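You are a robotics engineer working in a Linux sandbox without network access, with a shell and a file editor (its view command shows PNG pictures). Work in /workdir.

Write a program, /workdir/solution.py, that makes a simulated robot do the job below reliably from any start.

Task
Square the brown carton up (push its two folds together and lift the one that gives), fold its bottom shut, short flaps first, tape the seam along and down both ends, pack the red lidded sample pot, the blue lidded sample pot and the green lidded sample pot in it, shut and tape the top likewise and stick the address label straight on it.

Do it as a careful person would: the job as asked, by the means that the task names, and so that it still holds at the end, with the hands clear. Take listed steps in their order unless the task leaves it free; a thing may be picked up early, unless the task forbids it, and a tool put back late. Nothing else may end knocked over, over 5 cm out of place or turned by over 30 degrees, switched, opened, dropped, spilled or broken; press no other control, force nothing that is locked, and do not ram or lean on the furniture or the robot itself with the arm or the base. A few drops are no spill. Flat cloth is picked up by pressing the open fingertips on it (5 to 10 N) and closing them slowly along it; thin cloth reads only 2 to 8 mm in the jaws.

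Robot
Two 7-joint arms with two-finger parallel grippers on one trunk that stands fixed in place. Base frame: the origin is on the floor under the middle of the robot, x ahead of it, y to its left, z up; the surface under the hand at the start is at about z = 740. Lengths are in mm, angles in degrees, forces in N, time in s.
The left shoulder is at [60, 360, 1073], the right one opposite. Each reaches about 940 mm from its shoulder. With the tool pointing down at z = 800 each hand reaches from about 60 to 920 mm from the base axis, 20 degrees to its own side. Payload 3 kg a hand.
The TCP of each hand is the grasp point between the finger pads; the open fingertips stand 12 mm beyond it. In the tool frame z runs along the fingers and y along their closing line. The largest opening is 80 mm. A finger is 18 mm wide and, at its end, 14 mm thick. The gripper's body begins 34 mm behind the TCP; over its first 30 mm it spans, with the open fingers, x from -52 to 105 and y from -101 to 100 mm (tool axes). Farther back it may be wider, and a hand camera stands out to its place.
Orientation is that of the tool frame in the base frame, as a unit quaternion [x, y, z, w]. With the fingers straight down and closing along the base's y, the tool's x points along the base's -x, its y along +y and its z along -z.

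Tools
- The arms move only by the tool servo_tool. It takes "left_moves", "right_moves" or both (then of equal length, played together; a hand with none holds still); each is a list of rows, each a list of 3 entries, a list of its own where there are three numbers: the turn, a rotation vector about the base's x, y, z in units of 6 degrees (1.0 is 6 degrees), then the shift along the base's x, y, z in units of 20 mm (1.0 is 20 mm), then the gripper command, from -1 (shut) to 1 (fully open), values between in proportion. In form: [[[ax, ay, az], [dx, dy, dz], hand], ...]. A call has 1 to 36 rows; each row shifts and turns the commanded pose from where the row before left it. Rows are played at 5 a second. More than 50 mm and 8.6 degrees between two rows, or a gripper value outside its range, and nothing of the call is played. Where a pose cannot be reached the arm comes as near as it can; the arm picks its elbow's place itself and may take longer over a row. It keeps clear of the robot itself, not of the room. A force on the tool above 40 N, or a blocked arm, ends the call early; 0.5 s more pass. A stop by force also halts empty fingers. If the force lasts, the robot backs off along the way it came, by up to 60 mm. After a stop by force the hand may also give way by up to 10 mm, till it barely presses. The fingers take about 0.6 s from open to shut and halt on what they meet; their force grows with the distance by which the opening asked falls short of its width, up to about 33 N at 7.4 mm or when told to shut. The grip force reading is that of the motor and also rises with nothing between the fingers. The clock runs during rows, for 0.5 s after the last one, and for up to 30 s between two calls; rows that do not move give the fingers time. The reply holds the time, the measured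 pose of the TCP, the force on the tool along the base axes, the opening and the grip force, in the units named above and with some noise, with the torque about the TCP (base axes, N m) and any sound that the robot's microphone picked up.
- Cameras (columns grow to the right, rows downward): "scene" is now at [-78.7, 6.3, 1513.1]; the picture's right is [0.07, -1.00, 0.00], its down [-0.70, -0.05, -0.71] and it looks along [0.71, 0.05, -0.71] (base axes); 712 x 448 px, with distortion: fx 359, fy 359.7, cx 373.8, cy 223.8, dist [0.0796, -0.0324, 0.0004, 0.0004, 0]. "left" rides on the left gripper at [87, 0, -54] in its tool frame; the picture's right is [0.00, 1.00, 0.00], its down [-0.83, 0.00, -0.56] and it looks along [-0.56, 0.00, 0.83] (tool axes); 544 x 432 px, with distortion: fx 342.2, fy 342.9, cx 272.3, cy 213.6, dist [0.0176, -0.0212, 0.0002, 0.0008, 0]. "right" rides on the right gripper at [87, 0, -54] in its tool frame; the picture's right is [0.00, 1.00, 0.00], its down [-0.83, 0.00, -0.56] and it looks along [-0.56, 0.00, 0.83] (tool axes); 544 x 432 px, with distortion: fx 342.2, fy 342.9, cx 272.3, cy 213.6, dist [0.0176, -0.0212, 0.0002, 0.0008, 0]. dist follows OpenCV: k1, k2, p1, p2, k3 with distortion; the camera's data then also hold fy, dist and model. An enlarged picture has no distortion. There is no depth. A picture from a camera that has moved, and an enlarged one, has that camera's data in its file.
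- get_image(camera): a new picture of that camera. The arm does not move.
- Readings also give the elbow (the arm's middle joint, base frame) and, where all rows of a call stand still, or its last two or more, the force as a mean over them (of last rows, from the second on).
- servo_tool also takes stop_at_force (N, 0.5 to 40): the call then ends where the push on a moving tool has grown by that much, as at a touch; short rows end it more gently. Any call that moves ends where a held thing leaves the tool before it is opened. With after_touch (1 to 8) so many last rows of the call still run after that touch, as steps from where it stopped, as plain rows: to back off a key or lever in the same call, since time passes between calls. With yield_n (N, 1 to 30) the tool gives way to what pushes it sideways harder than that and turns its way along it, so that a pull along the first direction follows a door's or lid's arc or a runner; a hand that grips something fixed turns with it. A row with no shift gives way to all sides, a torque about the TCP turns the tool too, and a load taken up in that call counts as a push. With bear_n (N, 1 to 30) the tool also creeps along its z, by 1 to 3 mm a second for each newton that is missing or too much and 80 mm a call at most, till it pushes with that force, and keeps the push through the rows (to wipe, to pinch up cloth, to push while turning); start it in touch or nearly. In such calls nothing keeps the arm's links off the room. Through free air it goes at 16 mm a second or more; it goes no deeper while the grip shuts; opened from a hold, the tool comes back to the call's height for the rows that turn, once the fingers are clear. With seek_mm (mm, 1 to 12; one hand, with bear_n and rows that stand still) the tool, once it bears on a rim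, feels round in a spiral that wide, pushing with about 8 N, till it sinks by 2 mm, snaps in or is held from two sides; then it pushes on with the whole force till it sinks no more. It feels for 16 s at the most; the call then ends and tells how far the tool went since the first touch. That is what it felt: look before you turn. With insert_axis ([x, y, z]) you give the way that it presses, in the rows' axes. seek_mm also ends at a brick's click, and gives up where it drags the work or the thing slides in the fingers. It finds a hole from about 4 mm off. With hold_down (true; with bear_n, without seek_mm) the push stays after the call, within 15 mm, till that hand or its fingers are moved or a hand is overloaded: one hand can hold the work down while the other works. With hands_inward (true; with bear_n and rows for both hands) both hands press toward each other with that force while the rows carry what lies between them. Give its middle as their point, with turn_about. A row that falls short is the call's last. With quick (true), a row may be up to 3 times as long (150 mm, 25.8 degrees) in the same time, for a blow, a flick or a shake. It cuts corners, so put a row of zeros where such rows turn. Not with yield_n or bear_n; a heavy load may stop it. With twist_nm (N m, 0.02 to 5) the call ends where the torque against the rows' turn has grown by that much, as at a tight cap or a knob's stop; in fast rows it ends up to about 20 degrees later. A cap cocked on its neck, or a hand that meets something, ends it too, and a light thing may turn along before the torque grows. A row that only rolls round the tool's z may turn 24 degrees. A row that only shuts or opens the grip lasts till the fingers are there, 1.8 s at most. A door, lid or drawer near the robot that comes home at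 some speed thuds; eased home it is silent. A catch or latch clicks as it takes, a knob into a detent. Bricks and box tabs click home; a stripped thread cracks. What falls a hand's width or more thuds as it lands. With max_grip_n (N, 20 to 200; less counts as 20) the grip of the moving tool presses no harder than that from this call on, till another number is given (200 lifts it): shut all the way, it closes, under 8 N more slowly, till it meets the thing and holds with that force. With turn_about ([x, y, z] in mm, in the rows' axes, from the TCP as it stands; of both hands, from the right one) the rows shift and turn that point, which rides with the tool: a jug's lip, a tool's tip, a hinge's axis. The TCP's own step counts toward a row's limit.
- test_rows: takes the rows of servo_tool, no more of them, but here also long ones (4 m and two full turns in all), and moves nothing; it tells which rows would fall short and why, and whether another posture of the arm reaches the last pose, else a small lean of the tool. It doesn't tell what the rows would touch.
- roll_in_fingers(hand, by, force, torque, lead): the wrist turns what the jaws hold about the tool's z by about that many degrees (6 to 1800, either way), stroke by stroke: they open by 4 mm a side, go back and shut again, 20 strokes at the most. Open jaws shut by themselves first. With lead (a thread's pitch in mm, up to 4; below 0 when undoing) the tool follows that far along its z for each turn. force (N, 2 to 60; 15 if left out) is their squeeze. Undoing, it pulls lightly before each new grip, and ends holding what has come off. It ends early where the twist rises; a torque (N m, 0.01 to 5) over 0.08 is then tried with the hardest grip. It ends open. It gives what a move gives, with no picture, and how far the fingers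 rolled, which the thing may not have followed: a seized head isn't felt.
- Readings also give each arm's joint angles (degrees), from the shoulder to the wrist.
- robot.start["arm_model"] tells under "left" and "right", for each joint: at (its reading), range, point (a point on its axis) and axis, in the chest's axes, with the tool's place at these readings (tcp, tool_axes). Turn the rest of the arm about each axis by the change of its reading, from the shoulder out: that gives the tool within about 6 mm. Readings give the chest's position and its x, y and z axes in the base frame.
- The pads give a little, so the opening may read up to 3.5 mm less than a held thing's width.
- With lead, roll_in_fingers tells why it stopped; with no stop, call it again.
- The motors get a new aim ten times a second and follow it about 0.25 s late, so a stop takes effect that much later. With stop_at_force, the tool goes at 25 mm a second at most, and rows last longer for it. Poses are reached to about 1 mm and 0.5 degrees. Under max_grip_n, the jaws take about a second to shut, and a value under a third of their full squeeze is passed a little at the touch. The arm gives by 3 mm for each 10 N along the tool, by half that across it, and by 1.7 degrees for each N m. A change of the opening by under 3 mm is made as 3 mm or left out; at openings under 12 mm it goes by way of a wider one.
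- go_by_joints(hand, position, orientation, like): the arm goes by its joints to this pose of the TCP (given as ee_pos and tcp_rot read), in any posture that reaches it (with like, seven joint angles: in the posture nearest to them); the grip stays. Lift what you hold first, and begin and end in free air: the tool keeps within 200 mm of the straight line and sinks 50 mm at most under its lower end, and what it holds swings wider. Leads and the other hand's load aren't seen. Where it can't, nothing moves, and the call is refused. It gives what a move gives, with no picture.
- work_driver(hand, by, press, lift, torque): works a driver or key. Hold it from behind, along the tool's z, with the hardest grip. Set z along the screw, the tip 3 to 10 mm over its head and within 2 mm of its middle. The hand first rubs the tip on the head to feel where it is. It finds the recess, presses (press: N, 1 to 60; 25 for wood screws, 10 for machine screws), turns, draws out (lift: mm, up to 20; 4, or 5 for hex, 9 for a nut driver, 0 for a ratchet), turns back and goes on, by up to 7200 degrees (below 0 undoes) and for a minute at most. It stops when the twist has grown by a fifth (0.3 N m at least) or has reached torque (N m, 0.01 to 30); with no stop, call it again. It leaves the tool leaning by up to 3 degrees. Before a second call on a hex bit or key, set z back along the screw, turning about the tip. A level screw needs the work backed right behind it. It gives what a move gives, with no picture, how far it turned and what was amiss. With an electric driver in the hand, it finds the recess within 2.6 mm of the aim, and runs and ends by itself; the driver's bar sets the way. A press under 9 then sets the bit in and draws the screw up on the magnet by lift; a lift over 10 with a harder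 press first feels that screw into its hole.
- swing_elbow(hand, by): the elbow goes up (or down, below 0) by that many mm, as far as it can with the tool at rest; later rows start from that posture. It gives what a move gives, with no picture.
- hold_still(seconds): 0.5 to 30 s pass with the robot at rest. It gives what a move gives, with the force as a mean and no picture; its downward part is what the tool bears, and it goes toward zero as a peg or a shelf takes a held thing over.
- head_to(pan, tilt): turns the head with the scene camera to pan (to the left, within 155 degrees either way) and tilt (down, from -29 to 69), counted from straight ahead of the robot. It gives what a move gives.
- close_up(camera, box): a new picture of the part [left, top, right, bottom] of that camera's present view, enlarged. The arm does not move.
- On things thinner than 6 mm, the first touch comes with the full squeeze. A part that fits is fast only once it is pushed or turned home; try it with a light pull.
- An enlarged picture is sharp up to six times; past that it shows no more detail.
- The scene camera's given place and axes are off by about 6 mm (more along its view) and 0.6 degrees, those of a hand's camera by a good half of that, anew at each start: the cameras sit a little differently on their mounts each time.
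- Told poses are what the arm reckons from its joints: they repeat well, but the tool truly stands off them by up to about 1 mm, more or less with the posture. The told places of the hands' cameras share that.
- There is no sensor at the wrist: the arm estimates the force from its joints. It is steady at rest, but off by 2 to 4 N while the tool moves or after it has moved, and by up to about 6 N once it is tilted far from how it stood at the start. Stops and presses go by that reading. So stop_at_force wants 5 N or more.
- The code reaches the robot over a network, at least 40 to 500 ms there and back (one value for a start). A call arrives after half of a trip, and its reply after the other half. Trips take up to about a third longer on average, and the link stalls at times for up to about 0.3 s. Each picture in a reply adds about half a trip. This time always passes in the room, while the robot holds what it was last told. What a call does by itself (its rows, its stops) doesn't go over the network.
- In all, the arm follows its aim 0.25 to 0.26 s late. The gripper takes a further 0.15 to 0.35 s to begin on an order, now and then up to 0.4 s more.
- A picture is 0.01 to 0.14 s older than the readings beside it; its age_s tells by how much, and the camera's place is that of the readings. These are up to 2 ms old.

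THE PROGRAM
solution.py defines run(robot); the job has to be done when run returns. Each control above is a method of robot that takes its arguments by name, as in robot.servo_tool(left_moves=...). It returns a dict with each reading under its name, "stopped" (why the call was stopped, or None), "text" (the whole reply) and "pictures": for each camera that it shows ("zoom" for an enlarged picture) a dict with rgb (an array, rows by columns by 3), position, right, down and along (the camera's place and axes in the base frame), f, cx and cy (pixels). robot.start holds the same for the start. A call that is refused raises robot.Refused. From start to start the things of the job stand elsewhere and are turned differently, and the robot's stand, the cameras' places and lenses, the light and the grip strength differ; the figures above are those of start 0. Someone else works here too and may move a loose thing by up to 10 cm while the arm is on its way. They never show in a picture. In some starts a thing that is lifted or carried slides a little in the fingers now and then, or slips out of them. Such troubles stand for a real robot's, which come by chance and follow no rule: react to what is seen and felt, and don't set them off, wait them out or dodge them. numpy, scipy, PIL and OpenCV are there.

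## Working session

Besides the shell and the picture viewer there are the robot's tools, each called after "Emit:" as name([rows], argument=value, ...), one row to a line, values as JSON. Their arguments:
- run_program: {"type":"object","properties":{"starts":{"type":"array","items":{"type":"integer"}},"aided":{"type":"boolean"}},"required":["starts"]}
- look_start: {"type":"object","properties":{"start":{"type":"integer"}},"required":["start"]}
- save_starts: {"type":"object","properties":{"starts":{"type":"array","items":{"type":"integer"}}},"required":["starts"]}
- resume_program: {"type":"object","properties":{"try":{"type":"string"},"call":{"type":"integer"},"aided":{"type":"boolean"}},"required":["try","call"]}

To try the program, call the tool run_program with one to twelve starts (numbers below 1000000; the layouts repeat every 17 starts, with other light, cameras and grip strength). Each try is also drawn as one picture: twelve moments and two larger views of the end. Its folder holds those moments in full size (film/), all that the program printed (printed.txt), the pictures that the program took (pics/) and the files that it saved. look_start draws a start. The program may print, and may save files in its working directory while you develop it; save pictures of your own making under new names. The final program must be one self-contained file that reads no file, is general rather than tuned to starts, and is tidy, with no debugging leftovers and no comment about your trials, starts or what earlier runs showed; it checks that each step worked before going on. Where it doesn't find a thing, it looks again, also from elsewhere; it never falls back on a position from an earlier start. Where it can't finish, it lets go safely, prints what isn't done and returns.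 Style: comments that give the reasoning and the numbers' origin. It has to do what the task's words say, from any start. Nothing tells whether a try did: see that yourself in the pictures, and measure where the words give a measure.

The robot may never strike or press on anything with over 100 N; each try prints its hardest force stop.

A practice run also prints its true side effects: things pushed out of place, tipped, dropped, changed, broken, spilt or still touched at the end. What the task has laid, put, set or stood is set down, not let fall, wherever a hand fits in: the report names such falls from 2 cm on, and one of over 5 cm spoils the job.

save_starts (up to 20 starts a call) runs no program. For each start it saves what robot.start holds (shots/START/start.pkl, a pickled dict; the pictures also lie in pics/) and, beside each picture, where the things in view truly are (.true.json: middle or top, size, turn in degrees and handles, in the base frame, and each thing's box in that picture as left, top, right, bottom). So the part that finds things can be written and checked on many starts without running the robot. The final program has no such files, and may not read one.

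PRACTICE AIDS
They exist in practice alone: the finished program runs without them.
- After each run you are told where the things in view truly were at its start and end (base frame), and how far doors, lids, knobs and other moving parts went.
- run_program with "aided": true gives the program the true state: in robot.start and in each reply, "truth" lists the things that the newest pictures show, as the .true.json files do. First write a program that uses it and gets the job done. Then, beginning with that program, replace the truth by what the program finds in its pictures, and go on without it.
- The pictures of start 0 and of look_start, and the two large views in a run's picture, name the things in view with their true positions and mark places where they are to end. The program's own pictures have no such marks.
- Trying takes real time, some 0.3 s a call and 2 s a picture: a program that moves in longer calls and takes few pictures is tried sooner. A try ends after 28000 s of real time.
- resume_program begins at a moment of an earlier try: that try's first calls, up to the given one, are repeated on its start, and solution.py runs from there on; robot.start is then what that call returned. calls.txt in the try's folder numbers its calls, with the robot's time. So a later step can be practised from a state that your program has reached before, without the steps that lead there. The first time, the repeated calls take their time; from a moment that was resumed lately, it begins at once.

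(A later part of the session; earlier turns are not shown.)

```bash
cd /workdir && sed -n 441,872p src/c_job.py
```

```text
        self.expected = replace(self.carton, x=station.x, y=station.y, yaw=station.yaw,
                                shear=self.carton.shear, far=SHUT, near=SHUT, left=0.0, right=0.0)
        self.park('left')
        arms.move(right=[hold(0, 40, 110), hold(0, 40, 40)])
        arms.move(right=hold(0, 40), step=15)
        self.release = lambda: arms.move(right=Pose(gap=40))
        arms.move(right=Pose(gap=0))
        arms.move(right=[hold(part, 0) for part in steps(0, 1, 0.05)])
        self.release = None
        arms.move(right=Pose(gap=40))
        arms.move(right=hold(1, 40, 90), step=20)
        require(self.look(self.expected).apart(station) < 20, 'the carton did not turn')

    def turn_over(self):
        station, half = self.station, WIDTH / 2 + CARD
        end_z = TABLE + LENGTH / 2 + CARD
        if self.carton.rests_on == 'flaps':
            carton = self.carton
            self.expected = Carton(station.x + 45, station.y, 0.0, 'end', **ALL_SHUT)
            self.tumble((carton.x, carton.y, CREASE_Z['flaps'] - LONG_CREASE, carton.yaw),
                        (station.x + 45, station.y, end_z, 0), half, (0, 0), -45, 925)
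            self.look(self.expected)
        if self.carton.rests_on == 'end':
            carton = self.carton
            self.expected = Carton(station.x, station.y, station.yaw, 'bottom')
            self.tumble((carton.x, carton.y, end_z, carton.yaw),
                        (station.x, station.y, CREASE_Z['bottom'] - LONG_CREASE, station.yaw), half, (-30, 35), -55, 925)
            self.look(self.expected)
        require(self.carton.rests_on == 'bottom', 'the carton did not turn over')

    # ---- flaps

    def fold_bottom_ends(self):
        """Folds both short flaps in and on into the empty carton, so far that they spring back to level.
        The carton stands crosswise: each hand pushes with its inner finger."""
        arms, frame = self.arms, self.top_frame()
        crease = SHORT_CREASE - LONG_CREASE

        def pose(side, inward, z):
            return frame.tips((-8, side * (HALF_L - inward), crease + z), DOWN, 80)

        arms.both(pose, [(-110, 140), (-75, 45)])
        arms.both(pose, [(41 * sind(a) - 55, 41 * cosd(a) + 1) for a in steps(0, 88, 8)])
        arms.both(pose, [(-14, -22), (-24, -41), (-38, -42)], step=5)
        arms.both(pose, [(-24, -41), (-14, -22), (-16, 10), (-25, 95)], step=12)
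        arms.both(pose, [(-70, 150)])
        carton = self.look(replace(self.carton, far=SHUT, near=SHUT), flaps=('far', 'near'))
        require(min(carton.far, carton.near) > 70, 'a short flap stayed up')
        self.carton = replace(carton, far=SHUT, near=SHUT)

    @staticmethod
    def end_pose(frame, side, length, z, gap, lean):
        """The left hand at the far end or the right one at the near end, its inner pad at that length."""
        return frame.tips((side * (length + gap / 2), 0, z), leaning(side, lean, -side * Y), gap)

    def splay(self):
        """Bends all four top flaps far outward, so that they stay out of the gripper's way. Opposite flaps
        are pushed together, which keeps the light carton in its place."""
        arms, frame = self.arms, self.top_frame()
        crease = SHORT_CREASE - LONG_CREASE

        def long(side, angle, off=0.0, up=0.0):
            y = HALF_W + 52 * sind(angle) - CARD / 2 * cosd(angle)
            z = 52 * cosd(angle) + CARD / 2 * sind(angle)
            corner = np.interp(angle, [125, 155], [-FINGER, FINGER])
            return frame.tips((0, side * (y + off), z + up), leaning(side, 50, -side * Y), 50, x=corner)

        def short(side, length, z):
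            return self.end_pose(frame, side, length, z + FINGER * sind(20), 44, 20)

        self.expected = replace(self.carton, far=-54.0, near=-54.0, left=-64.0, right=-64.0)
        arms.both(long, [(0, 60, 110), (0, 20, 70), (0, -18, 30)])
        arms.both(long, [(0, -20, 0)], step=10)
        arms.both(long, steps(0, 126, 6))
        arms.both(long, list(steps(120, 40, 10)) + [(30, 30, 50)])
        arms.both(short, [(93, 150), (93, 85)])
        arms.both(short, [(93, 36)], step=12)
        arms.both(short, [(HALF_L + 38 * sind(a) - CARD / 2 * cosd(a), crease + 38 * cosd(a) + CARD / 2 * sind(a))
                          for a in steps(0, 90, 9)])
        arms.both(short, [(139, -16)], step=5)
        arms.both(short, [(139, 0), (130, 35), (115, 130)], step=15)
        self.park()
        carton = self.look(self.expected, flaps=FLAPS)
        require(max(getattr(carton, name) for name in FLAPS) < -40, 'a top flap stayed up')

    def fold_top_ends(self):
        """Brings the short flaps up by their rims and folds them in, as deep as the pots allow."""
        arms, frame = self.arms, self.top_frame()
        crease, start = SHORT_CREASE - LONG_CREASE, min(self.carton.far, self.carton.near, 0)

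        def pose(side, length, z, lean=12):
            # The jaws open as the flap folds, which keeps the two grippers' bodies apart.
            gap = np.clip(2 * (102 - length), 0, 80)
            return self.end_pose(frame, side, length + THICK, z + FINGER * sind(lean), gap, lean)

        def rim(side, angle, off=0.0, up=0.0):
            return pose(side, HALF_L - FLAP * sind(angle) + 3 + off, crease + FLAP * cosd(angle) - 15 + up,
                        np.interp(angle, [-50, 0], [28, 15]))

        self.expected = replace(self.carton, far=69.0, near=69.0)
        arms.move(**{hand: shifted(rim(side, start, -20, 130), side * 130 * Y) for hand, side in SIDE.items()})
        arms.both(rim, [(start, -10, 90), (start, 8, 35)])
        arms.both(rim, [(start, 8)], step=15)
        arms.both(rim, steps(start, 0, 5))
        arms.both(pose, [(HALF_L - 40 * sind(a), crease + np.interp(a, [0, 45], [54, 40]) * cosd(a) + 1)
                         for a in steps(0, 88, 6)])
        arms.both(pose, [(62, crease - 27)], step=5)
        arms.both(pose, [(62, 10), (62, 110)], step=12)
        self.park()
        carton = self.look(self.expected, flaps=('far', 'near'))
        require(min(carton.far, carton.near) > 50, 'a short flap stayed up')

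    def long_flap(self, side, angle, along, off=0.0, up=0.0):
        """The pose that holds a long flap at an angle. A flap that leans out is pushed by its rim. From
        upright on, the fingertips roll on one spot of its face, since sliding would drag the carton."""
        lean = np.interp(angle, [-25, 20, 70], [0, 40, 50])
        on_rim = np.interp(angle, [-20, 0], [1, 0])
        corner = np.interp(angle + lean, [85, 95], [-FINGER, FINGER])
        reach = np.interp(angle, [-20, 0, 20], [FLAP, 56, 51 - corner])
        y = HALF_W - reach * sind(angle) + CARD / 2 * cosd(angle)
        z = reach * cosd(angle) + CARD / 2 * sind(angle) - 15 * on_rim
        return self.top_frame().tips((along, side * (y + off), z + up), leaning(side, lean, side * Y), 36, x=corner)

    def shut_together(self):
        """Folds both long flaps at once near the far end, where a short flap lies under the fingers."""
        arms, start = self.arms, min(self.carton.left, self.carton.right)

        def pose(side, angle, off=0.0, up=0.0):
            return self.long_flap(side, angle, 62, off, up)

        arms.both(pose, [(start, 70, 130), (start, 30, 30)])
        arms.both(pose, [(start, 15 * cosd(start), 15 * sind(start))], step=15)
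        arms.both(pose, steps(start, SHUT, 5))
        arms.move(right=pose(-1, SHUT, 0, -5), left=pose(1, SHUT), step=5)
        return 62

    def shut_in_turn(self):
        """The short top flaps spring half open: the right hand keeps both down till the left flap covers them."""
        arms, frame, left = self.arms, self.top_frame(), self.carton.left

        def keep(z, y=-48):
            return frame.tips((0, y, z + SHORT_CREASE - LONG_CREASE + CARD / 2), leaning(-1, 12, -Y), 80, x=FINGER)

        def flap(side, angle, off=0.0, up=0.0):
            return self.long_flap(side, angle, -30 if side > 0 else 62, off, up)

        arms.move(left=flap(1, left, 50, 190), right=keep(200, -130))
        arms.move(left=flap(1, left, 10, 40), right=keep(60))
        arms.move(left=flap(1, left, 10), right=keep(-4), step=6)
        arms.move(left=[flap(1, a) for a in steps(left, SHUT, 5)] + [flap(1, SHUT, 0, -6)])
        arms.move(right=[keep(30, -58), keep(120, -110)], step=20)
        carton = self.look(replace(self.carton, far=SHUT, near=SHUT, left=SHUT), ['right'], ['right'])
        arms.move(right=[flap(-1, carton.right, 30, 150), flap(-1, carton.right, 10, 50)])
        arms.move(right=flap(-1, carton.right, 10), step=15)
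        arms.move(right=[flap(-1, a) for a in steps(carton.right, SHUT, 5)] + [flap(-1, SHUT, 0, -5)])
        return -30

    def hold_seam(self, along):
        """The left hand leaves its flap and takes over both at the near end, which frees the right hand."""
        arms = self.arms

        def pose(y, z, gap):
            return self.top_frame().tips((-70, y, z + CARD / 2), rot(Y, -30) @ DOWN, gap, x=FINGER)

        arms.move(left=[self.long_flap(1, a, along) for a in (70, 50, 30)] + [self.long_flap(1, 20, along, 40, 70)])
        self.look(replace(self.carton, **{**ALL_SHUT, 'left': 40.0}), ['left'], ['left'])
        arms.move(left=[shifted(pose(150, 190, 80), 30 * X), pose(35, 110, 80)])
        arms.move(left=pose(35, 58, 80), step=20)
        arms.move(left=[pose(5, 38, 80), pose(0, 22, 60), pose(0, 5, 50), pose(0, -8, 50)], step=6)
        arms.move(right=self.long_flap(-1, SHUT, 62, 40, 60), step=15)
        arms.nudge('right', vec(-30, -80, 80))
        carton = self.look(replace(self.carton, **ALL_SHUT), ['right'], ['left', 'right'])
        require(min(carton.left, carton.right) > 60, 'a long flap stayed open')     # it would spring back to 45

    def hold_side(self):
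        """The left hand moves out of the gun's way, onto the left flap beside the tape."""
        arms, frame, start = self.arms, self.top_frame(), self.arms.aim['left']

        def pose(off, z):
            return frame.tips((0, 52 + off, z + CARD / 2), leaning(1, 45, Y), 80, x=FINGER)

        arms.move(left=shifted(start, 40 * Z), step=10)
        arms.move(left=[shifted(start, vec(0, 160, 80)), pose(70, 50), pose(0, 12)])
        arms.move(left=pose(0, -8), step=6)

    # ---- tape

    def seal(self):
        self.hold_seam(self.shut_in_turn() if self.carton.right < -20 else self.shut_together())
        self.tape()
        carton = self.look(replace(self.carton, **ALL_SHUT), flaps=('left', 'right'))
        require(min(carton.left, carton.right) > 60, 'the tape does not hold the flaps')
        self.carton = replace(carton, **ALL_SHUT)

    def tape(self):
        """Tapes the seam while the left hand holds the carton, a second time if the first strip is in doubt."""
        arms, hold = self.arms, self.arms.aim['left']
        self.fetch_gun()
        arms.move(left=hold, right=self.gun_pose(115, 40, -10))
        arms.nudge('left', -np.clip((16 - arms.force('left')[2]) / 2.1, 0, 4) * Z)
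        require(arms.force('left')[2] > 10, 'the left hand does not hold the carton against the pull of the tape')
        for halfway in (self.hold_side, lambda: None):
            whole = self.lay_strip(halfway)
            if self.inspect_gun() < 12 and whole:       # half of what the tape laps over each flap
                break
        else:
            raise Failed('the tape does not run along the seam from wall to wall in one piece')
        self.return_gun()
        arms.nudge('left', vec(0, 20, 40), step=15)
        self.park()

    def gun_pose(self, x, z, lean, y=0.0):
        """The roller's axle at x, y and z from the middle of the seam, the handle leaning toward the robot."""
        frame = self.top_frame()
        gun = frame.R @ rot(-Y, lean) @ np.column_stack([-Z, X, -Y])
        return self.gun.correct(Pose(frame.point(x, y, z + CARD / 2) - gun @ ROLLER, gun @ DOWN))

    def fetch_gun(self):
        def grip_of(gun):
            rest = gun.frame(gun.foot + HANDLE_HEIGHT - 2)
            return Pose(rest.point(GUN_GRIP, 0, 0), rest.R @ DOWN, 44)

        for _ in range(3):
            self.park('right')
            # The head's weight twists the grip with 0.3 N m, nearly all that weak jaws hold: no jerk on top of it.
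            grip = self.pick('tape gun', grip_of, 21.8, np.r_[np.cumsum(steps(4, 20, 2)), 170])
            self.gun, self.release = Held(0, 0, 0, self.loose['tape gun'], grip), self.return_gun
            aside = self.gun_pose(115, 40, -10, -130)
            self.arms.move(right=[Pose(vec(650, grip.p[1] + 60, aside.p[2])), aside], step=20)
            self.inspect_gun()
            if max(-self.gun.x, self.gun.y) < 10:       # else the pads are too far back, or half off the handle
                return
            self.return_gun()
        raise Failed('the tape gun does not stay in the fingers')

    def inspect_gun(self):
        """Held upright, the gun shows the scene camera how it sits in the fingers. Returns how far its
        roller has slid across the seam since the last time."""
        before = replace(self.gun, hand=self.arms.aim['right'])
        views = self.eyes.take((), before.hand.p, 260)
        seen = self.eyes.in_hand(before, views, range(-66, 13, 6), range(-6, 25, 6))
        require(seen, 'the tape gun sits badly in the hand')
        self.gun, roller = seen, DOWN.T @ ROLLER
        return abs((seen.place_of(roller) - before.place_of(roller)) @ self.top_frame().R[:, 1])

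    def return_gun(self):
        arms, high = self.arms, self.gun_pose(0, 70, 0).p[2]
        x, y, z = arms.aim['right'].p
        arms.move(right=[Pose(vec(x, y, max(z, high))), Pose(vec(min(x, 620), self.carton.y - 200, high))])
        self.put_back(self.gun.correct(self.gun.grip), 250)

    def lay_strip(self, halfway):
        """Rolls one strip up the far wall, along the seam and down the near wall, and pulls it off there.
        Returns whether it was heard to run off the roll (a rip every 30 mm) all the way and to part only then.

        The roller touches a wall with its axle at x = 116 and the top at z = 12.5. Across the gun, wrist and
        jaws give by about 1.5 mm a newton, along it by 0.5, so these figures press the tape on with about 7 N.
        The roller turns about 8 mm short of the walls' middle, where the tails of the other seam begin."""
        arms, tail = self.arms, -42

        def roll(*points, step=5):
            arms.sounds.clear()
            arms.move(right=[self.gun_pose(*point) for point in points], step=step, turn=4)
            return set(arms.sounds)

        # The tape takes from 3 N on, about all that weak jaws can push across the gun before they are pried
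        # open. They keep that up only while they are pried further, so the push deepens on the way up.
        for x in (106, 102, 98):
            roll((126, 30, -10), (126, tail, -10), step=20)
            free = arms.torque('right')[1]
            far = roll((x, tail, -10), (x - 6, -12, -10), (125, -8, -10))
            if 'rip' in far:
                break
        require('rip' in far, 'the tape does not take on the far wall')
        # The jaws cannot force the roller over an edge, so it goes round through the air and draws the tape
        # after it. Held back at the far edge it would twist the wrist by -0.8 N m, against +0.4 on the top.
        top = roll((124, 10, -15), (113, 19, -15), (101, 19, -15), (99, 9, -15), (85, 9, -15))
        require(arms.torque('right')[1] > free - 0.2, 'the tape gun is caught at the far edge')
        top |= roll((30, 9, -10))
        halfway()
        top |= roll((-50, 9, 0), (-90, 9, 0), (-100, 10, 0))
        # On the near wall the gun lies level and pushes lengthwise: a push across it would add to the
        # leverage of its own weight and pry weak jaws open.
        top |= roll((-112, 13, 0), *np.linspace((-122, 6, 20), (-124, -10, 86), 12), step=10)
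        for x in (-110, -107, -104):
            near = roll((-122, -10, 86), (x, -10, 86), (x, tail, 86))
            if near:
                break
        roll((-130, tail, 60), (-140, -26, 40), (-150, -10, 20), (-140, 50, 0), (-110, 70, 0), step=10)
        return far == top == near == {'rip'}

    # ---- pots

    def pack(self):
        self.park()
        for colour in POT_SLOTS:
            if f'{colour} pot' in self.loose:
                self.pack_pot(colour)
        self.park('right')
        carton = self.look(self.carton)
        views = self.eyes.take(SIDE)
        for colour in POT_SLOTS:
            pot = Pot(carton.x, carton.y, colour=colour, foot=CARTON_FLOOR)
            require(self.eyes.find([pot], views, 90, fixed=carton.solids()), f'the {colour} pot is not in the carton')

    def pack_pot(self, colour):
        """Takes a pot by its lid with leaning fingers and lowers it in tilted, till its foot is 7 mm over the
        floor: the gripper is too wide to go deeper into the carton."""
        arms, frame, name = self.arms, self.top_frame(), f'{colour} pot'
        x, y, heading, tilt, lean = POT_SLOTS[colour]
        height, drop, carry = POT_HEIGHT + TIP - 10.5, 7, 980        # the tips reach 10.5 mm down the lid
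        R = leaning(1, lean, -Y)

        def grip_of(pot):
            """Turned as little as lets the open fingers down beside the pot without touching other things."""
            at = pot.frame(pot.foot + height).origin
            tips = np.array(list(product((-13, 0, 13), (-47, -30, 30, 47), [TIP])))
            turns = sorted(range(-75, 76, 15), key=abs)
            blocked = [hidden(at + tips @ (rot(Z, turn) @ R).T, at + 9999 * Z, self.others(pot)).sum() for turn in turns]
            return Pose(at, rot(Z, turns[np.argmin(blocked)]) @ R, 58)

        arms.move(right=Pose(vec(*grip_of(self.loose[name]).p[:2], carry + 20), R))
        grip = self.pick(name, grip_of, 47, [carry - BOARD_TOP - height])
        self.release = lambda: (arms.move(right=Pose(vec(*arms.aim['right'].p[:2], carry))), self.put_back(grip, 190))
        tilted = rot(Z, heading) @ rot(Y, tilt)
        foot = vec(x, y, drop + POT_RADIUS * abs(sind(tilt)))
        foot += rot(Z, heading) @ X * np.sign(tilt) * POT_RADIUS * (1 - cosd(tilt))
        at = frame.point(*(foot + tilted @ Z * height)) + (CARTON_FLOOR - frame.origin[2]) * Z
        arms.move(right=[Pose(vec(*at[:2], carry), frame.R @ rot(Z, heading) @ R), Pose(R=frame.R @ tilted @ R)])
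        arms.move(right=Pose(at + 25 * Z), step=20)
        arms.move(right=Pose(at), step=5)
        self.release = None
        arms.move(right=Pose(gap=60))
        del self.loose[name]
        arms.move(right=Pose(vec(*at[:2], carry + 10)), step=20)

    # ---- label

    def dab(self, x, y, z):
        """The right hand's shut fingertips over the top, leaning away from the left hand."""
        return self.top_frame().tips((x, y, z + CARD / 2), rot(Z, 40) @ leaning(-1, 30, -Y), 0, x=FINGER)

    def lay_label(self):
        """Pinches the label's free end, peels it up and lays it along the top, far end first. The right
        hand pins that end down, so that the label stays behind when the left one lets go."""
        arms, top = self.arms, self.top_frame()

        def pinch(frame, x, y, z, gap, dip=42):
            """Places the tip of the lower finger, which takes 14 mm of the 30 that jut out of the feeder.
            With less dip, the wrist cannot bend up far enough."""
            return frame.tips((x - LABEL_LENGTH / 2 + 14, y, z), rot(Y, dip - 90) @ down(Y), gap, y=-gap / 2)

        def poses(feeder):
            frame = feeder.frame(FEEDER_TOP)
            return [view_pose(frame.origin, feeder.yaw, 12, 300), view_pose(frame.origin, feeder.yaw, 12, 190),
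                    pinch(frame, -60, 0, 6, 50)]

        def lay(x, z, gap=0):
            return held.correct(pinch(top, x, LABEL_ASIDE, z, gap, 45))

        def back_on_feeder():
            arms.nudge('left', 100 * Z)
            arms.move(left=[pinch(feeder, 10, 0, 170, 0), pinch(feeder, 0, 0, 20, 0)], step=20)
            arms.move(left=[pinch(feeder, 0, 0, 10, 30)] * 3 + [pinch(feeder, -60, 0, 20, 30)], step=10)

        self.park()
        self.feeder = self.approach('left', self.feeder, poses, ELBOW_OUT)
        feeder = self.feeder.frame(FEEDER_TOP)
        arms.move(left=[pinch(feeder, -30, 0, -15, 34), pinch(feeder, -3, 0, -15, 34)], step=10)
        # The lower finger rises almost straight up as the jaws shut; on its own slant it would shove the feeder.
        arms.move(left=[pinch(feeder, 4 - 7 * part, 0, 11 - 26 * part, 34 * part) for part in steps(1, 0, 0.125)[1:]])
        arms.move(left=Pose(gap=0))
        self.release = back_on_feeder
        arms.move(left=pinch(feeder, 6, 0, 35, 0), step=5)
        arms.move(left=pinch(feeder, 10, 0, 170, 0), step=15)
        # In the fingers it points along them and droops by about 7 degrees.
        held = Held(0, 0, 0, self.feeder.label(), pinch(feeder, 0, 0, 0, 0, -7))
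        arms.go_by_joints('left', lay(8, 150), ELBOW_OUT)
        for heading, tilt in ((150, 35), (120, 45)):
            arms.move(left=lay(8, 120), right=view_pose(top.point(-10, LABEL_ASIDE, 80), heading, tilt, 260), step=25)
            views = self.eyes.take(['right'])
            seen = self.eyes.in_hand(replace(held, hand=arms.aim['left']), views, range(-12, 13, 6), (-6, 0, 6))
            if seen:
                break
        require(seen, 'the label is not in the hand')
        held = seen
        arms.move(left=lay(8, 70), right=self.dab(80, -110, 120), step=15)
        self.release = None
        arms.move(left=[lay(8, 36), lay(4, 25), lay(1, 19)], step=5)
        arms.move(right=self.dab(38, 12, 25), step=25)
        arms.move(right=self.dab(38, 12, -4), step=5)       # about 9 N
        arms.move(left=[lay(-3, 16, 10)] * 3 + [lay(-19, 18, 10), lay(-33, 26, 10)], step=4)
        arms.move(left=lay(-60, 90, 10), step=20)

    def press_label(self):
        """Dabs the label down from end to end, since wiping would drag the carton, and measures how it lies."""
        arms = self.arms
        self.park('left')
        arms.move(right=self.dab(38, 12, 12), step=8)
        arms.move(right=[self.dab(x, LABEL_ASIDE, z) for x in (38, 12, -12, -38) for z in (12, -4, -4, -4, 12)], step=6)
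        arms.move(right=self.dab(0, -60, 100))
        carton = self.look(self.carton)
        guess = Label(carton.x, carton.y, carton.yaw, CREASE_Z['bottom'] + CARD / 2)
        label = self.eyes.find([guess], self.eyes.take(SIDE), 60, 30)
        require(label, 'the label is not on the carton')
        print(f'The label lies {abs(label.yaw - carton.yaw):.0f} degrees off the line of the carton.')

    def push_back(self):
        """The carton's near end juts over the table's edge; two fingers on its top slide it back."""
        arms, top, by = self.arms, self.top_frame(), FINAL_X - self.carton.x

        def pose(x, z):
            return shifted(top.tips((0, 0, z + CARD / 2), DOWN, 80), x * X)

        self.park('left')
        arms.move(right=[pose(0, 100), pose(0, 15)])
        arms.move(right=[pose(0, -5), pose(by, -5), pose(by, 15)], step=6)       # about 7 N
        self.park()
        require(self.look(replace(self.carton, x=FINAL_X)).x > FINAL_X - 20, 'the carton did not slide')
        self.park()


def run(robot):
    job = Job(robot)
    plan = job.plan()
    for index, (_, step) in enumerate(plan):
        try:
            job.attempt(step)
        except (Failed, robot.Refused) as trouble:
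            print(f'Stopped, as {trouble}. Not done: {"; ".join(name for name, _ in plan[index:])}.')
            return
    print('Done.')
```

```bash
cd /workdir && cat src/dev.py; cat exp_head.py; cat lg
```

```text
# ======================= development harness =======================
import pickle, os, json, traceback, copy, dataclasses
np.set_printoptions(precision=1, suppress=True, linewidth=200)
CFG = json.load(open('/workdir/cfg.json'))
import builtins, warnings
warnings.simplefilter('ignore'); SAID = {}
def print(*a, **k):
    with open('log.txt', 'a') as f: builtins.print(*a, file=f)
    SAID[str(a[0])] = SAID.get(str(a[0]), 0) + 1
    if CFG.get('quiet') and SAID[str(a[0])] > 3: return
    if not CFG.get('quiet') or str(a[0]).startswith(('FAILED', 'Not ', 'Done', 'Trying', 'Stopped', 'The label', '!')): builtins.print(*a)
ORDER = []
class Proxy:
    def __init__(s, robot, n):
        s.r, s.n, s.start, s.T, s.shots, s.Refused = robot, n, robot.start, {}, [], robot.Refused; s.last = robot.start
    def __getattr__(s, name):
        if name.startswith('__'): raise AttributeError(name)
        f = getattr(s.r, name)
        def call(**k):
            n = int(CFG.get('trace', 0)); keys = [a for a in k if a.endswith('_moves')]
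            if not n or name != 'servo_tool': return call1(**k)
            line = [x.lineno for x in traceback.extract_stack() if x.name not in ('move', 'both', 'call', 'nudge', 'roll', '_', '<lambda>')][-1]
            if not CFG.get('l0', 0) <= line <= CFG.get('l1', 1e9): return call1(**k)
            said = []
            for i in range(0, len(k[keys[0]]), n):
                r = call1(**{a: (v[i:i + n] if a in keys else v) for a, v in k.items()})
                ang = ''
                if CFG.get('pics'):
                    s.T = {}; s.close_up(camera='scene', box=[280, 130, 520, 280])
                    ang = ' '.join('%s=%.0f' % (''.join(w[0] for w in a.split()), x['now']) for a, x in sorted(s.T.items()) if 'now' in x and (abs(x['now']) > 2.5) and a != 'back wall') + ' ' + str([s.T.get('brown carton', {}).get(a) for a in ('centre', 'yaw', 'tilt')])
                print('    @%d.%d' % (line, i + n), *['%s%s F%s' % (h[0], np.round(r[h + '_ee_pos']).astype(int), np.round(r[h + '_force']).astype(int)) for h in SIDE], r['right_finger_gap'], ang, r['right_wrist_torque'][1], *[l[7:] for l in r['text'].split('\n') if l.startswith('heard:')])
                if JOB[0] and r is not None: said += [l for l in r['text'].split('\n') if l.startswith('heard:')]
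                if r['stopped'] or 'short by' in r['text']: break
            r = dict(r); r['text'] = '\n'.join([l for l in r['text'].split('\n') if not l.startswith('heard:')] + said)
            return r
        def call1(**k):
            r = f(**k); s.n += 1
            where = [(x.name, x.lineno) for x in traceback.extract_stack() if x.name not in ('move', 'both', 'call', 'call1', 'nudge', 'roll', '_', '<lambda>')][-1]
            if r.get('stopped') and not k.get('stop_at_force') == 6: print('! STOP', s.n, where, r['stopped'][:70], *[r[h + x] for h in SIDE for x in ('_ee_pos', '_force', '_wrist_torque', '_joint angles', '_elbow')])
            if 'short by' in r['text']: print('! SHORT', s.n, where, [l[-120:] for l in r['text'].split('\n') if 'short by' in l], r['left_joint angles'], r['right_joint angles'])
            if name == 'go_by_joints': print('   joints', k['hand'], s.last[k['hand'] + '_joint angles'], '->', r[k['hand'] + '_joint angles'], 'off', np.array(r[k['hand'] + '_ee_pos']) - k['position'], '%.1fs' % (r['time'] - s.last['time']), r['text'][:150].replace('\n', '|') if CFG.get('joints') else '')
            for l in r['text'].split('\n'):
                if l.startswith('heard:') and set(l[6:].replace(',', ' ').split()) - {'rip'}: print('!   heard' if 'thud' in l or 'crack' in l else '   heard', s.n, where, l[6:])
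            if 'left_force' in r:
                s.last = r
                for h in SIDE:
                    j = r[h + '_joint angles']
                    if CFG.get('jl') and h == 'left' and name in ('servo_tool', 'go_by_joints') and j != s.__dict__.get('jl') and ('left_moves' in k or 'like' in k): s.__dict__['jl'] = j; print('   J', where[1], np.round(j).astype(int).tolist())
                    if max(abs(j[0]), abs(j[2]), abs(j[4])) > 155 or abs(j[1]) > 93 or j[5] < -25 or not -200 < j[6] < 114: print('   near limit', where, h, j)
            if r.get('truth'):
                t = r['truth']; t = t['things'] if isinstance(t, dict) else t
                s.T.update({x['name'].replace('brown carton ', ''): x for x in t})
            for cam in r.get('pictures') or {}: s.shots.append(len(ORDER)); ORDER.append(cam); pickle.dump(ORDER, open('order.pkl', 'wb'))
            if 'left_force' in r:
                for h in SIDE: s.fmax[h] = max(s.fmax[h], np.linalg.norm(r[h + '_force']))
                if CFG.get('forces') and name == 'servo_tool' and CFG.get('l0', 0) <= where[1] <= CFG.get('l1', 1e9) and max(np.linalg.norm(r[h + '_force']) for h in SIDE) > CFG['forces']: print('    F', where, r['left_force'], r['right_force'], r['right_finger_gap'], np.round(r['right_ee_pos']), [l for l in r['text'].split('\n') if l.startswith('heard')], r['right_wrist_torque'], *([r['right_joint angles'], r['left_joint angles'], r['left_ee_pos'], r['left_wrist_torque']] if CFG.get('joints') else ()))
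                if CFG.get('shots') and name == 'servo_tool' and CFG.get('l0', 0) <= where[1] <= CFG.get('l1', 1e9):
                    c = JOB[0].eyes.scene.project(JOB[0].top_frame().point(CFG.get('sx', -110), 0, -10)); w = CFG['shots']
                    s.T = {}; s.close_up(camera='scene', box=[int(c[0] - w), int(c[1] - w * .75), int(c[0] + w), int(c[1] + w * .75)])
                    g = s.T.get('red tape gun')
                    if g: print('      gun', JOB[0].top_frame().local(vec(*g['centre'])), JOB[0].top_frame().local(vec(*g['handles'][0])), {k: v for k, v in g.items() if k not in ('centre', 'handles', 'name', 'box', 'size')})
            return r
        return call
def true_carton(T, guess):
    c = T['brown carton']
    if guess.rests_on == 'side':
        w = T.get('left wall') or T.get('right wall')
        yaw = c['yaw']
        if 'left wall' in T and 'right wall' in T:
            d = vec(*T['right wall']['centre']) - T['left wall']['centre']; yaw = np.degrees(np.arctan2(d[1], d[0]))
        return Carton(c['centre'][0], c['centre'][1], yaw, 'side', w['now'] if w else 180 - T['back wall']['now'])
    def pairs(a, b):
        out = [(vec(*T[a + ' %s flap' % e]['pivot']), vec(*T[b + ' %s flap' % e]['pivot'])) for e in ('top', 'bottom') if a + ' %s flap' % e in T and b + ' %s flap' % e in T]
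        wa = 'brown carton' if a == 'front' else a + ' wall'
        if wa in T and b + ' wall' in T: out.append((vec(*T[wa]['centre']), vec(*T[b + ' wall']['centre'])))
        return np.array(out).reshape(-1, 2, 3)
    L, W = pairs('left', 'right'), pairs('front', 'back')
    if guess.rests_on == 'end':
        m = (vec(*c['centre']) + T['back wall']['centre']) / 2 if 'back wall' in T else (vec(*T['left wall']['centre']) + T['right wall']['centre']) / 2
        ax = [T[k]['axis'] for k in T if k.startswith(('left ', 'right ')) and 'flap' in k][0]
        return Carton(m[0], m[1], nearest(np.degrees(np.arctan2(ax[1], ax[0])) - 90, 0, 180), 'end', **ALL_SHUT)
    m = np.concatenate([L, W]).mean((0, 1))
    ang = lambda d: np.degrees(np.arctan2(d[1], d[0]))
    yaw = nearest(ang((L[:, 1] - L[:, 0]).mean(0)), guess.yaw, 180) if len(L) else guess.yaw
    shear = nearest(ang((W[:, 1] - W[:, 0]).mean(0)) - yaw, 90, 180) if len(W) else guess.shear
    fl = [getattr(guess, n) for n in FLAPS]; R = rot(Z, yaw)
    for k, t in T.items():
        if 'flap' in k and t['pivot'][2] > 830:
            d = R.T @ (vec(*t['pivot']) - m)
            fl[(0 if d[0] > 0 else 1) if abs(d[0]) > abs(d[1]) else (2 if d[1] > 0 else 3)] = t['now']
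    return Carton(m[0], m[1], yaw, guess.rests_on, shear, *fl)
def true_of(t, T):
    try:
        if isinstance(t, Carton): return true_carton(T, t)
        if isinstance(t, Gun): g = T['red tape gun']; return Gun(*g['handles'][0][:2], g['yaw'])
        if isinstance(t, Pot): return replace(t, x=T[t.colour + ' lidded sample pot']['centre'][0], y=T[t.colour + ' lidded sample pot']['centre'][1])
        if isinstance(t, (Label, Feeder)): l = T['address label']; return replace(t, x=l['centre'][0], y=l['centre'][1], yaw=nearest(l['yaw'] + 90, t.yaw, 180))
    except Exception: return None
def show(t):
    if t is None: return 'None'
    names = ('x', 'y', 'yaw') + ((('shear',) + (FLAPS if t.rests_on in CREASE_Z else ())) if isinstance(t, Carton) else ())
    s = '%s %s' % (getattr(t, 'rests_on', getattr(t, 'name', 'held')), np.array([getattr(t, n) for n in names]))
    u = true_of(t, JOB[0].arms.robot.T)
    if u:
        e = np.array([getattr(t, n) - getattr(u, n) for n in names]); s += ' err %s' % e
        if abs(e[:4]).max() > 4 or abs(e).max() > 12: s += ' <<<'
    return ' '.join(s.split())
GUN = [0]; LOOKS = []; STAGE = ['']; JOB = [None]
def wrap(cls, name):
    def deco(f):
        old = getattr(cls, name); setattr(cls, name, lambda s, *a, **k: f(old, s, *a, **k))
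    return deco
def caller(): return [x.name for x in traceback.extract_stack() if x.name not in ('<lambda>', '_', 'caller', 'take')][-3:]
@wrap(Eyes, 'take')
def _(old, s, *a, **k):
    r = s.arms.robot; r.shots = []; who = caller()
    if not (who[-1] in ('look', 'survey') and LOOKS and LOOKS[-1]['n'] >= r.n - 1 and LOOKS[-1]['who'] == who): r.T = {}
    v = old(s, *a, **k)
    LOOKS.append(dict(kind=k.pop('kind', who[-1]), who=who, n=r.n, stage=STAGE[0], read={k: v for k, v in s.arms.read.items() if k not in ('pictures', 'truth', 'arm_model')}, shots=r.shots, T=copy.deepcopy(r.T), mounts=s.mounts.copy(), known=s.known.copy(), carton=JOB[0].carton and JOB[0].carton.__dict__, expected=JOB[0].expected and JOB[0].expected.__dict__))
    pickle.dump(LOOKS, open('looks.pkl', 'wb')); return v
@wrap(Eyes, 'refine')
def _(old, s, *a, **k):
    o = old(s, *a, **k); s.shares = o[1]; s.seen = o[0]; return o
@wrap(Eyes, 'find')
def _(old, s, guesses, views, reach=36, turn=12, fixed=()):
    o = old(s, guesses, views, reach, turn, fixed); t = s.seen[0]
    if not o or not isinstance(t, Carton): print('   find' if o else '! not found', caller()[-1], show(t), 'q %.2f best %.2f' % (s.shares[0], max(fitness(t.solids(), [v], 3, fixed)[0, 0] for v in views)))
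    return o
@wrap(Eyes, 'still_there')
def _(old, s, *a, **k):
    o = old(s, *a, **k); print('   still' if o else '! gone', show(s.seen[0]), 'q %.2f d %.1f' % (s.shares[0], s.seen[0].apart(a[0]))); return o
@wrap(Eyes, 'in_hand')
def _(old, s, *a, **k):
    o = old(s, *a, **k)
    if o and isinstance(o.thing, Gun): o = replace(o, x=o.x + CFG.get('gunx', 0))
    print('   in hand' if o else '! not in hand', show(o or s.seen[0]), 'q %.2f' % s.shares[0]); return o
@wrap(Job, 'inspect_gun')
def _(old, s):
    o = old(s); print('!   roller moved' if o > 7 else '    roller moved', '%.1f' % o); return o
@wrap(Job, 'look')
def _(old, s, *a, **k):
    o = old(s, *a, **k); t = show(o); print('!  look' if '<<<' in t else '   look', caller()[-1], t, 'q %.2f' % s.eyes.shares[0]); return o
def snap(job, kind):
    a = job.arms; job.eyes.take(['right']); LOOKS[-1]['kind'] = kind
    T = a.robot.T; R, p = a.attitude('right'), a.place('right')
    if kind.startswith('gun') and 'red tape gun' in T:
        g = T['red tape gun']; h, c = R.T @ (vec(*g['handles'][0]) - p), R.T @ (vec(*g['centre']) - p); d = h - c; yaw = -np.degrees(np.arctan2(d[2], d[0])); t = h - rot(Y, yaw) @ vec(GUN_GRIP, 0, -2); v = vec(t[0], t[2], yaw)
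        ch = abs(v - GUN[0]).max() if kind != 'gun lifted' else abs(v).max() - 1; GUN[0] = v
        print('!   slid' if ch > 2.2 or abs(h[1]) > 3 else '   ', kind, v, 'y %.0f' % h[1], a.gap('right'), 'FL', a.force('left'), T.get('brown carton', {}).get('centre'))
    if kind.startswith('pot'):
        for n, t in T.items():
            if 'pot' in n and t['centre'][2] > 880: v = R.T @ (vec(*t['centre']) - p); print('!   slid' if abs(v - (-6.5, 0, 22)).max() > 4 else '   ', kind, v, t.get('tilt'), a.gap('right'))
Job.snap = snap
@wrap(Arms, 'move')
def _(old, s, *a, **k):
    o = old(s, *a, **k)
    lines = [x.lineno for x in traceback.extract_stack()]
    for key in [k for k in CFG if k.startswith('fail')]:
        if CFG[key] in lines: CFG[key] = -1; raise Failed('injected ' + key)
    return o
def pack_(x):
    if dataclasses.is_dataclass(x): return ('thing', type(x).__name__, x.__dict__)
    return {k: pack_(v) for k, v in x.items()} if isinstance(x, dict) else x
def unpack_(x):
    if isinstance(x, tuple) and x and isinstance(x[0], str) and x[0] == 'thing': return globals()[x[1]](**x[2])
    return {k: unpack_(v) for k, v in x.items()} if isinstance(x, dict) else x
if CFG.get('exp'): exec(open('/workdir/exp.py').read())
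def run(robot):
    st = pickle.load(open(CFG['state'], 'rb')) if CFG.get('state') else None
    p = Proxy(robot, st['n'] if st else 0); p.fmax = {h: 0 for h in SIDE}
    if st and 'left_ee_pos' not in p.start: p.start = st['read']
    job = JOB[0] = Job(p)
    if st:
        job.arms.aim = {h: Pose(*v) for h, v in st['aim'].items()}
        job.__dict__.update(unpack_(st['job'])); job.eyes.mounts[:], job.eyes.known = st['eyes']
    for i, (name, step) in enumerate(job.plan()):
        if st and i < st['i']: continue
        if i >= CFG.get('stop', 99): return
        if i:
            d = pack_({k: v for k, v in job.__dict__.items() if k not in ('arms', 'eyes', 'release', 'gun')})
            pickle.dump(dict(i=i, n=p.n, job=d, aim={h: tuple(v) for h, v in job.arms.aim.items()}, read={k: v for k, v in job.arms.read.items() if k not in ('pictures', 'truth')},
                             eyes=(job.eyes.mounts, job.eyes.known)), open('state%02d.pkl' % i, 'wb'))
        STAGE[0] = name; p.fmax = {h: 0 for h in SIDE}
        print('%d %s [call %d t%.0f]' % (i, name, p.n, job.arms.read.get('time', 0)))
        try: job.attempt(step, int(CFG.get('tries', 3)))
        except Exception as e:
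            print('FAILED', i, traceback.format_exc(limit=-3)[-900:] if not isinstance(e, Failed) else (e, [f.lineno for f in traceback.extract_tb(e.__traceback__)][1:]))
            p.get_image(camera='scene'); p.close_up(camera='scene', box=[280, 110, 520, 290]); return
        print('   fmax %.0f %.0f' % tuple(p.fmax.values()), job.arms.sounds or ''); job.arms.sounds.clear()
    print('Done.')
def setup(self, carton=(604.5, -17.3, -1.8), gun=(-0.6, 2.4, 1.7)):
    arms = self.arms
    arms.aim = {h: Pose(arms.place(h), arms.attitude(h), 0.0 if h == 'right' else 50.0) for h in SIDE}
    self.carton = replace(self.carton, x=carton[0], y=carton[1], yaw=carton[2], **ALL_SHUT)
    self.gun = Held(*gun, self.loose['tape gun'], None)
    def roll(*points, step=5, say=''):
        arms.sounds.clear()
        arms.move(right=[self.gun_pose(*point) for point in points], step=step, turn=4)
        if say: print('E', say, points[-1], arms.force('right'), arms.torque('right')[1], arms.gap('right'), *arms.sounds)
        return list(arms.sounds)
    return roll
#!/bin/bash
# lg run_start from_stage [n lines]
awk -v s="$2" '$1==s && $0 !~ /^ / {p=1} p' /workdir/runs/$1/log.txt | grep -v "   park" | sed 's/ tilt 90//; s/  */ /g' | cut -c1-${4:-200} | head -${3:-12}
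```

```bash
cd /workdir && grep -n "class Held" -A48 src/b_eyes.py; grep -n "def in_hand" -A32 src/b_eyes.py; grep -n "class Gun" -A30 src/b_eyes.py
```

```text
167:class Held(Thing):
168-    """A thing that was taken at the pose grip and is now carried at the pose hand. Between flat pads it
169-    can only slide along the tool's x and z (here x and y) and turn about their closing line (yaw)."""
170-    thing: Thing = None
171-    grip: Pose = None
172-    hand: Pose = None
173-
174-    def solids(self):
175-        R = self.hand.R @ rot(Y, self.yaw) @ self.grip.R.T
176-        origin = self.place_of(np.zeros(3))
177-        return [solid._replace(centre=origin + R @ (solid.centre - self.grip.p), axes=R @ solid.axes)
178-                for solid in self.thing.solids()]
179-
180-    def place_of(self, point):
181-        """Where a point of the thing is now, given in the tool's axes as it was taken."""
182-        return self.hand.p + self.hand.R @ (vec(self.x, 0, self.y) + rot(Y, self.yaw) @ point)
183-
184-    def correct(self, pose):
185-        """The pose that brings the thing where the given one would have, had it not slid."""
186-        R = pose.R @ rot(Y, -self.yaw)
187-        return Pose(pose.p - R @ vec(self.x, 0, self.y), R, pose.gap)
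188-
189-
190-def arm_solids(arms, hand):
191-    """The arm, as far as it blocks a view: fingers, gripper, camera, wrist, forearm and upper arm."""
192-    p, R, elbow = arms.place(hand), arms.attitude(hand), vec(*arms.read[hand + '_elbow'])
193-    boxes = [((0, side * (arms.gap(hand) / 2 + 12), -11), (13, 14, 25)) for side in (-1, 1)]
194-    boxes += [((0, 0, -68), (34, 106, 36)), ((26, 0, -64), (82, 24, 22))]
195-    wrist = p - 210 * R[:, 2]
196-    return ([Solid(p + R @ vec(*centre), R * vec(*half)) for centre, half in boxes]
197-            + [rod(p - 100 * R[:, 2], p - 290 * R[:, 2], 58), rod(wrist, elbow, 100),
198-               rod(elbow, vec(60, 360 * SIDE[hand], 1073), 90)])
199-
200-
201-def hidden(points, eye, solids):
202-    """Which of the points a solid hides from the eye. Solids are shrunk by 0.3 mm to spare their own edges."""
203-    found = np.zeros(len(points), bool)
204-    for solid in solids:
205-        sizes = np.linalg.norm(solid.axes, axis=0)
206-        inverse = np.linalg.inv(solid.axes * np.maximum(sizes - 0.3, 0.01) / sizes).T
207-        start, ray = (points - solid.centre) @ inverse, (eye - points) @ inverse + 1e-9
208-        enter, leave = np.sort([(-1 - start) / ray, (1 - start) / ray], axis=0)
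209-        if solid.round:
210-            a, b, c = ((p[:, :2] * q[:, :2]).sum(1) for p, q in ((ray, ray), (start, ray), (start, start)))
211-            root = np.sqrt(np.maximum(b * b - a * (c - 1), 0))
212-            enter[:, 0], leave[:, 0] = (-b - root) / a, (-b + root) / a
213-        found |= np.maximum(enter.max(1), 0) < np.minimum(leave.min(1), 1)
214-    return found
215-
461:    def in_hand(self, held, views, xs, ys):
462-        """How a carried thing sits in the fingers, given the slides it may have made, or None if it is gone."""
463-        slides = product(xs, ys, range(-24, 25, 6))
464-        guesses = sorted((replace(held, x=x, y=y, yaw=yaw) for x, y, yaw in slides),
465-                         key=lambda guess: fitness(guess.solids(), views, 5)[0, 0])
466-        fits = [self.refine([guess], views, blurs=(8, 6, 5, 4, 3, 2, 2, 1.5, 1)) for guess in guesses[-5:]]
467-        (held,), (share,) = max(fits, key=lambda fit: fit[1][0])
468-        return held if share > 0.3 else None
469-
470-    def refine(self, things, views, fixed=(), blurs=(5, 4, 3, 3, 2, 2, 1.5, 1, 1), learn=False):
471-        """Pulls the things' edges onto the nearest edges in the views (Gauss-Newton, with the search
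472-        narrowing). Returns the things and the share of each one's edges that were found."""
473-        things = list(things)
474-        free = [(index, name) for index, thing in enumerate(things) for name in thing.freedoms]
475-        size = len(free) + self.mounts.size
476-        mounts = self.mounts.copy()
477-        marks = [Marks(thing.solids(), 9 if isinstance(thing, Carton) else 4) for thing in things]
478-        for blur in blurs:
479-            shapes = [thing.solids() for thing in things]
480-            normal, pull = np.zeros((size, size)), np.zeros(size)
481-            found, sought = np.zeros(len(things)), np.zeros(len(things))
482-            for index, thing in enumerate(things):
483-                points, ways = marks[index].on(shapes[index])
484-                nudged = {column: marks[index].on(replace(thing, **{name: getattr(thing, name) + 0.1}).solids())[0]
485-                          for column, (owner, name) in enumerate(free) if owner == index}
486-                for view in views:
487-                    shown = view.shows(points, sum(shapes, list(fixed)))
488-                    if shown.sum() < 5:
489-                        continue
490-                    seen, normals = view.local(points[shown]), view.normals(points[shown], ways[shown])
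491-                    pixels, scale = view.pixels(seen), max(1.0, view.focal[0] / 700)
492-                    offsets, weights = view.edges_near(pixels, normals, blur * scale)
493-                    changed = {column: view.local(others[shown]) for column, others in nudged.items()}
78:class Gun(Thing):
79-    """The tape gun lying on its side, heading from its handle to its head: handle, roll and hub."""
80-    foot: float = BOARD_TOP
81-
82-    name = 'tape gun'
83-    least = 0.57        # from near by, part of it is outside the picture
84-
85-    def solids(self):
86-        frame = self.frame(self.foot + HANDLE_HEIGHT)
87-        return [block(frame, (5.5, 0, 0), (129, 21, 31), 'red'),
88-                block(frame, (130, 27, 1), (108, 108, 50), round=True),
89-                block(frame, (130, 27, 26), (75.6, 75.6, 0.2), 'red', round=True)]
90-
91-
92-@dataclass
93-class Pot(Thing):
94-    colour: str = ''
95-    foot: float = BOARD_TOP
96-
97-    freedoms = ('x', 'y')
98-    least = 0.82        # more than its edges alone can reach, so the colour has to be right too
99-
100-    @property
101-    def name(self):
102-        return self.colour + ' pot'
103-
104-    def solids(self):
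105-        frame = self.frame(self.foot + POT_HEIGHT)
106-        return [block(frame, (0, 0, -5.5), (47.2, 47.2, 11.5), self.colour, round=True),
107-                block(frame, (0, 0, -27), (41.2, 41.2, 32), round=True)]
108-
```

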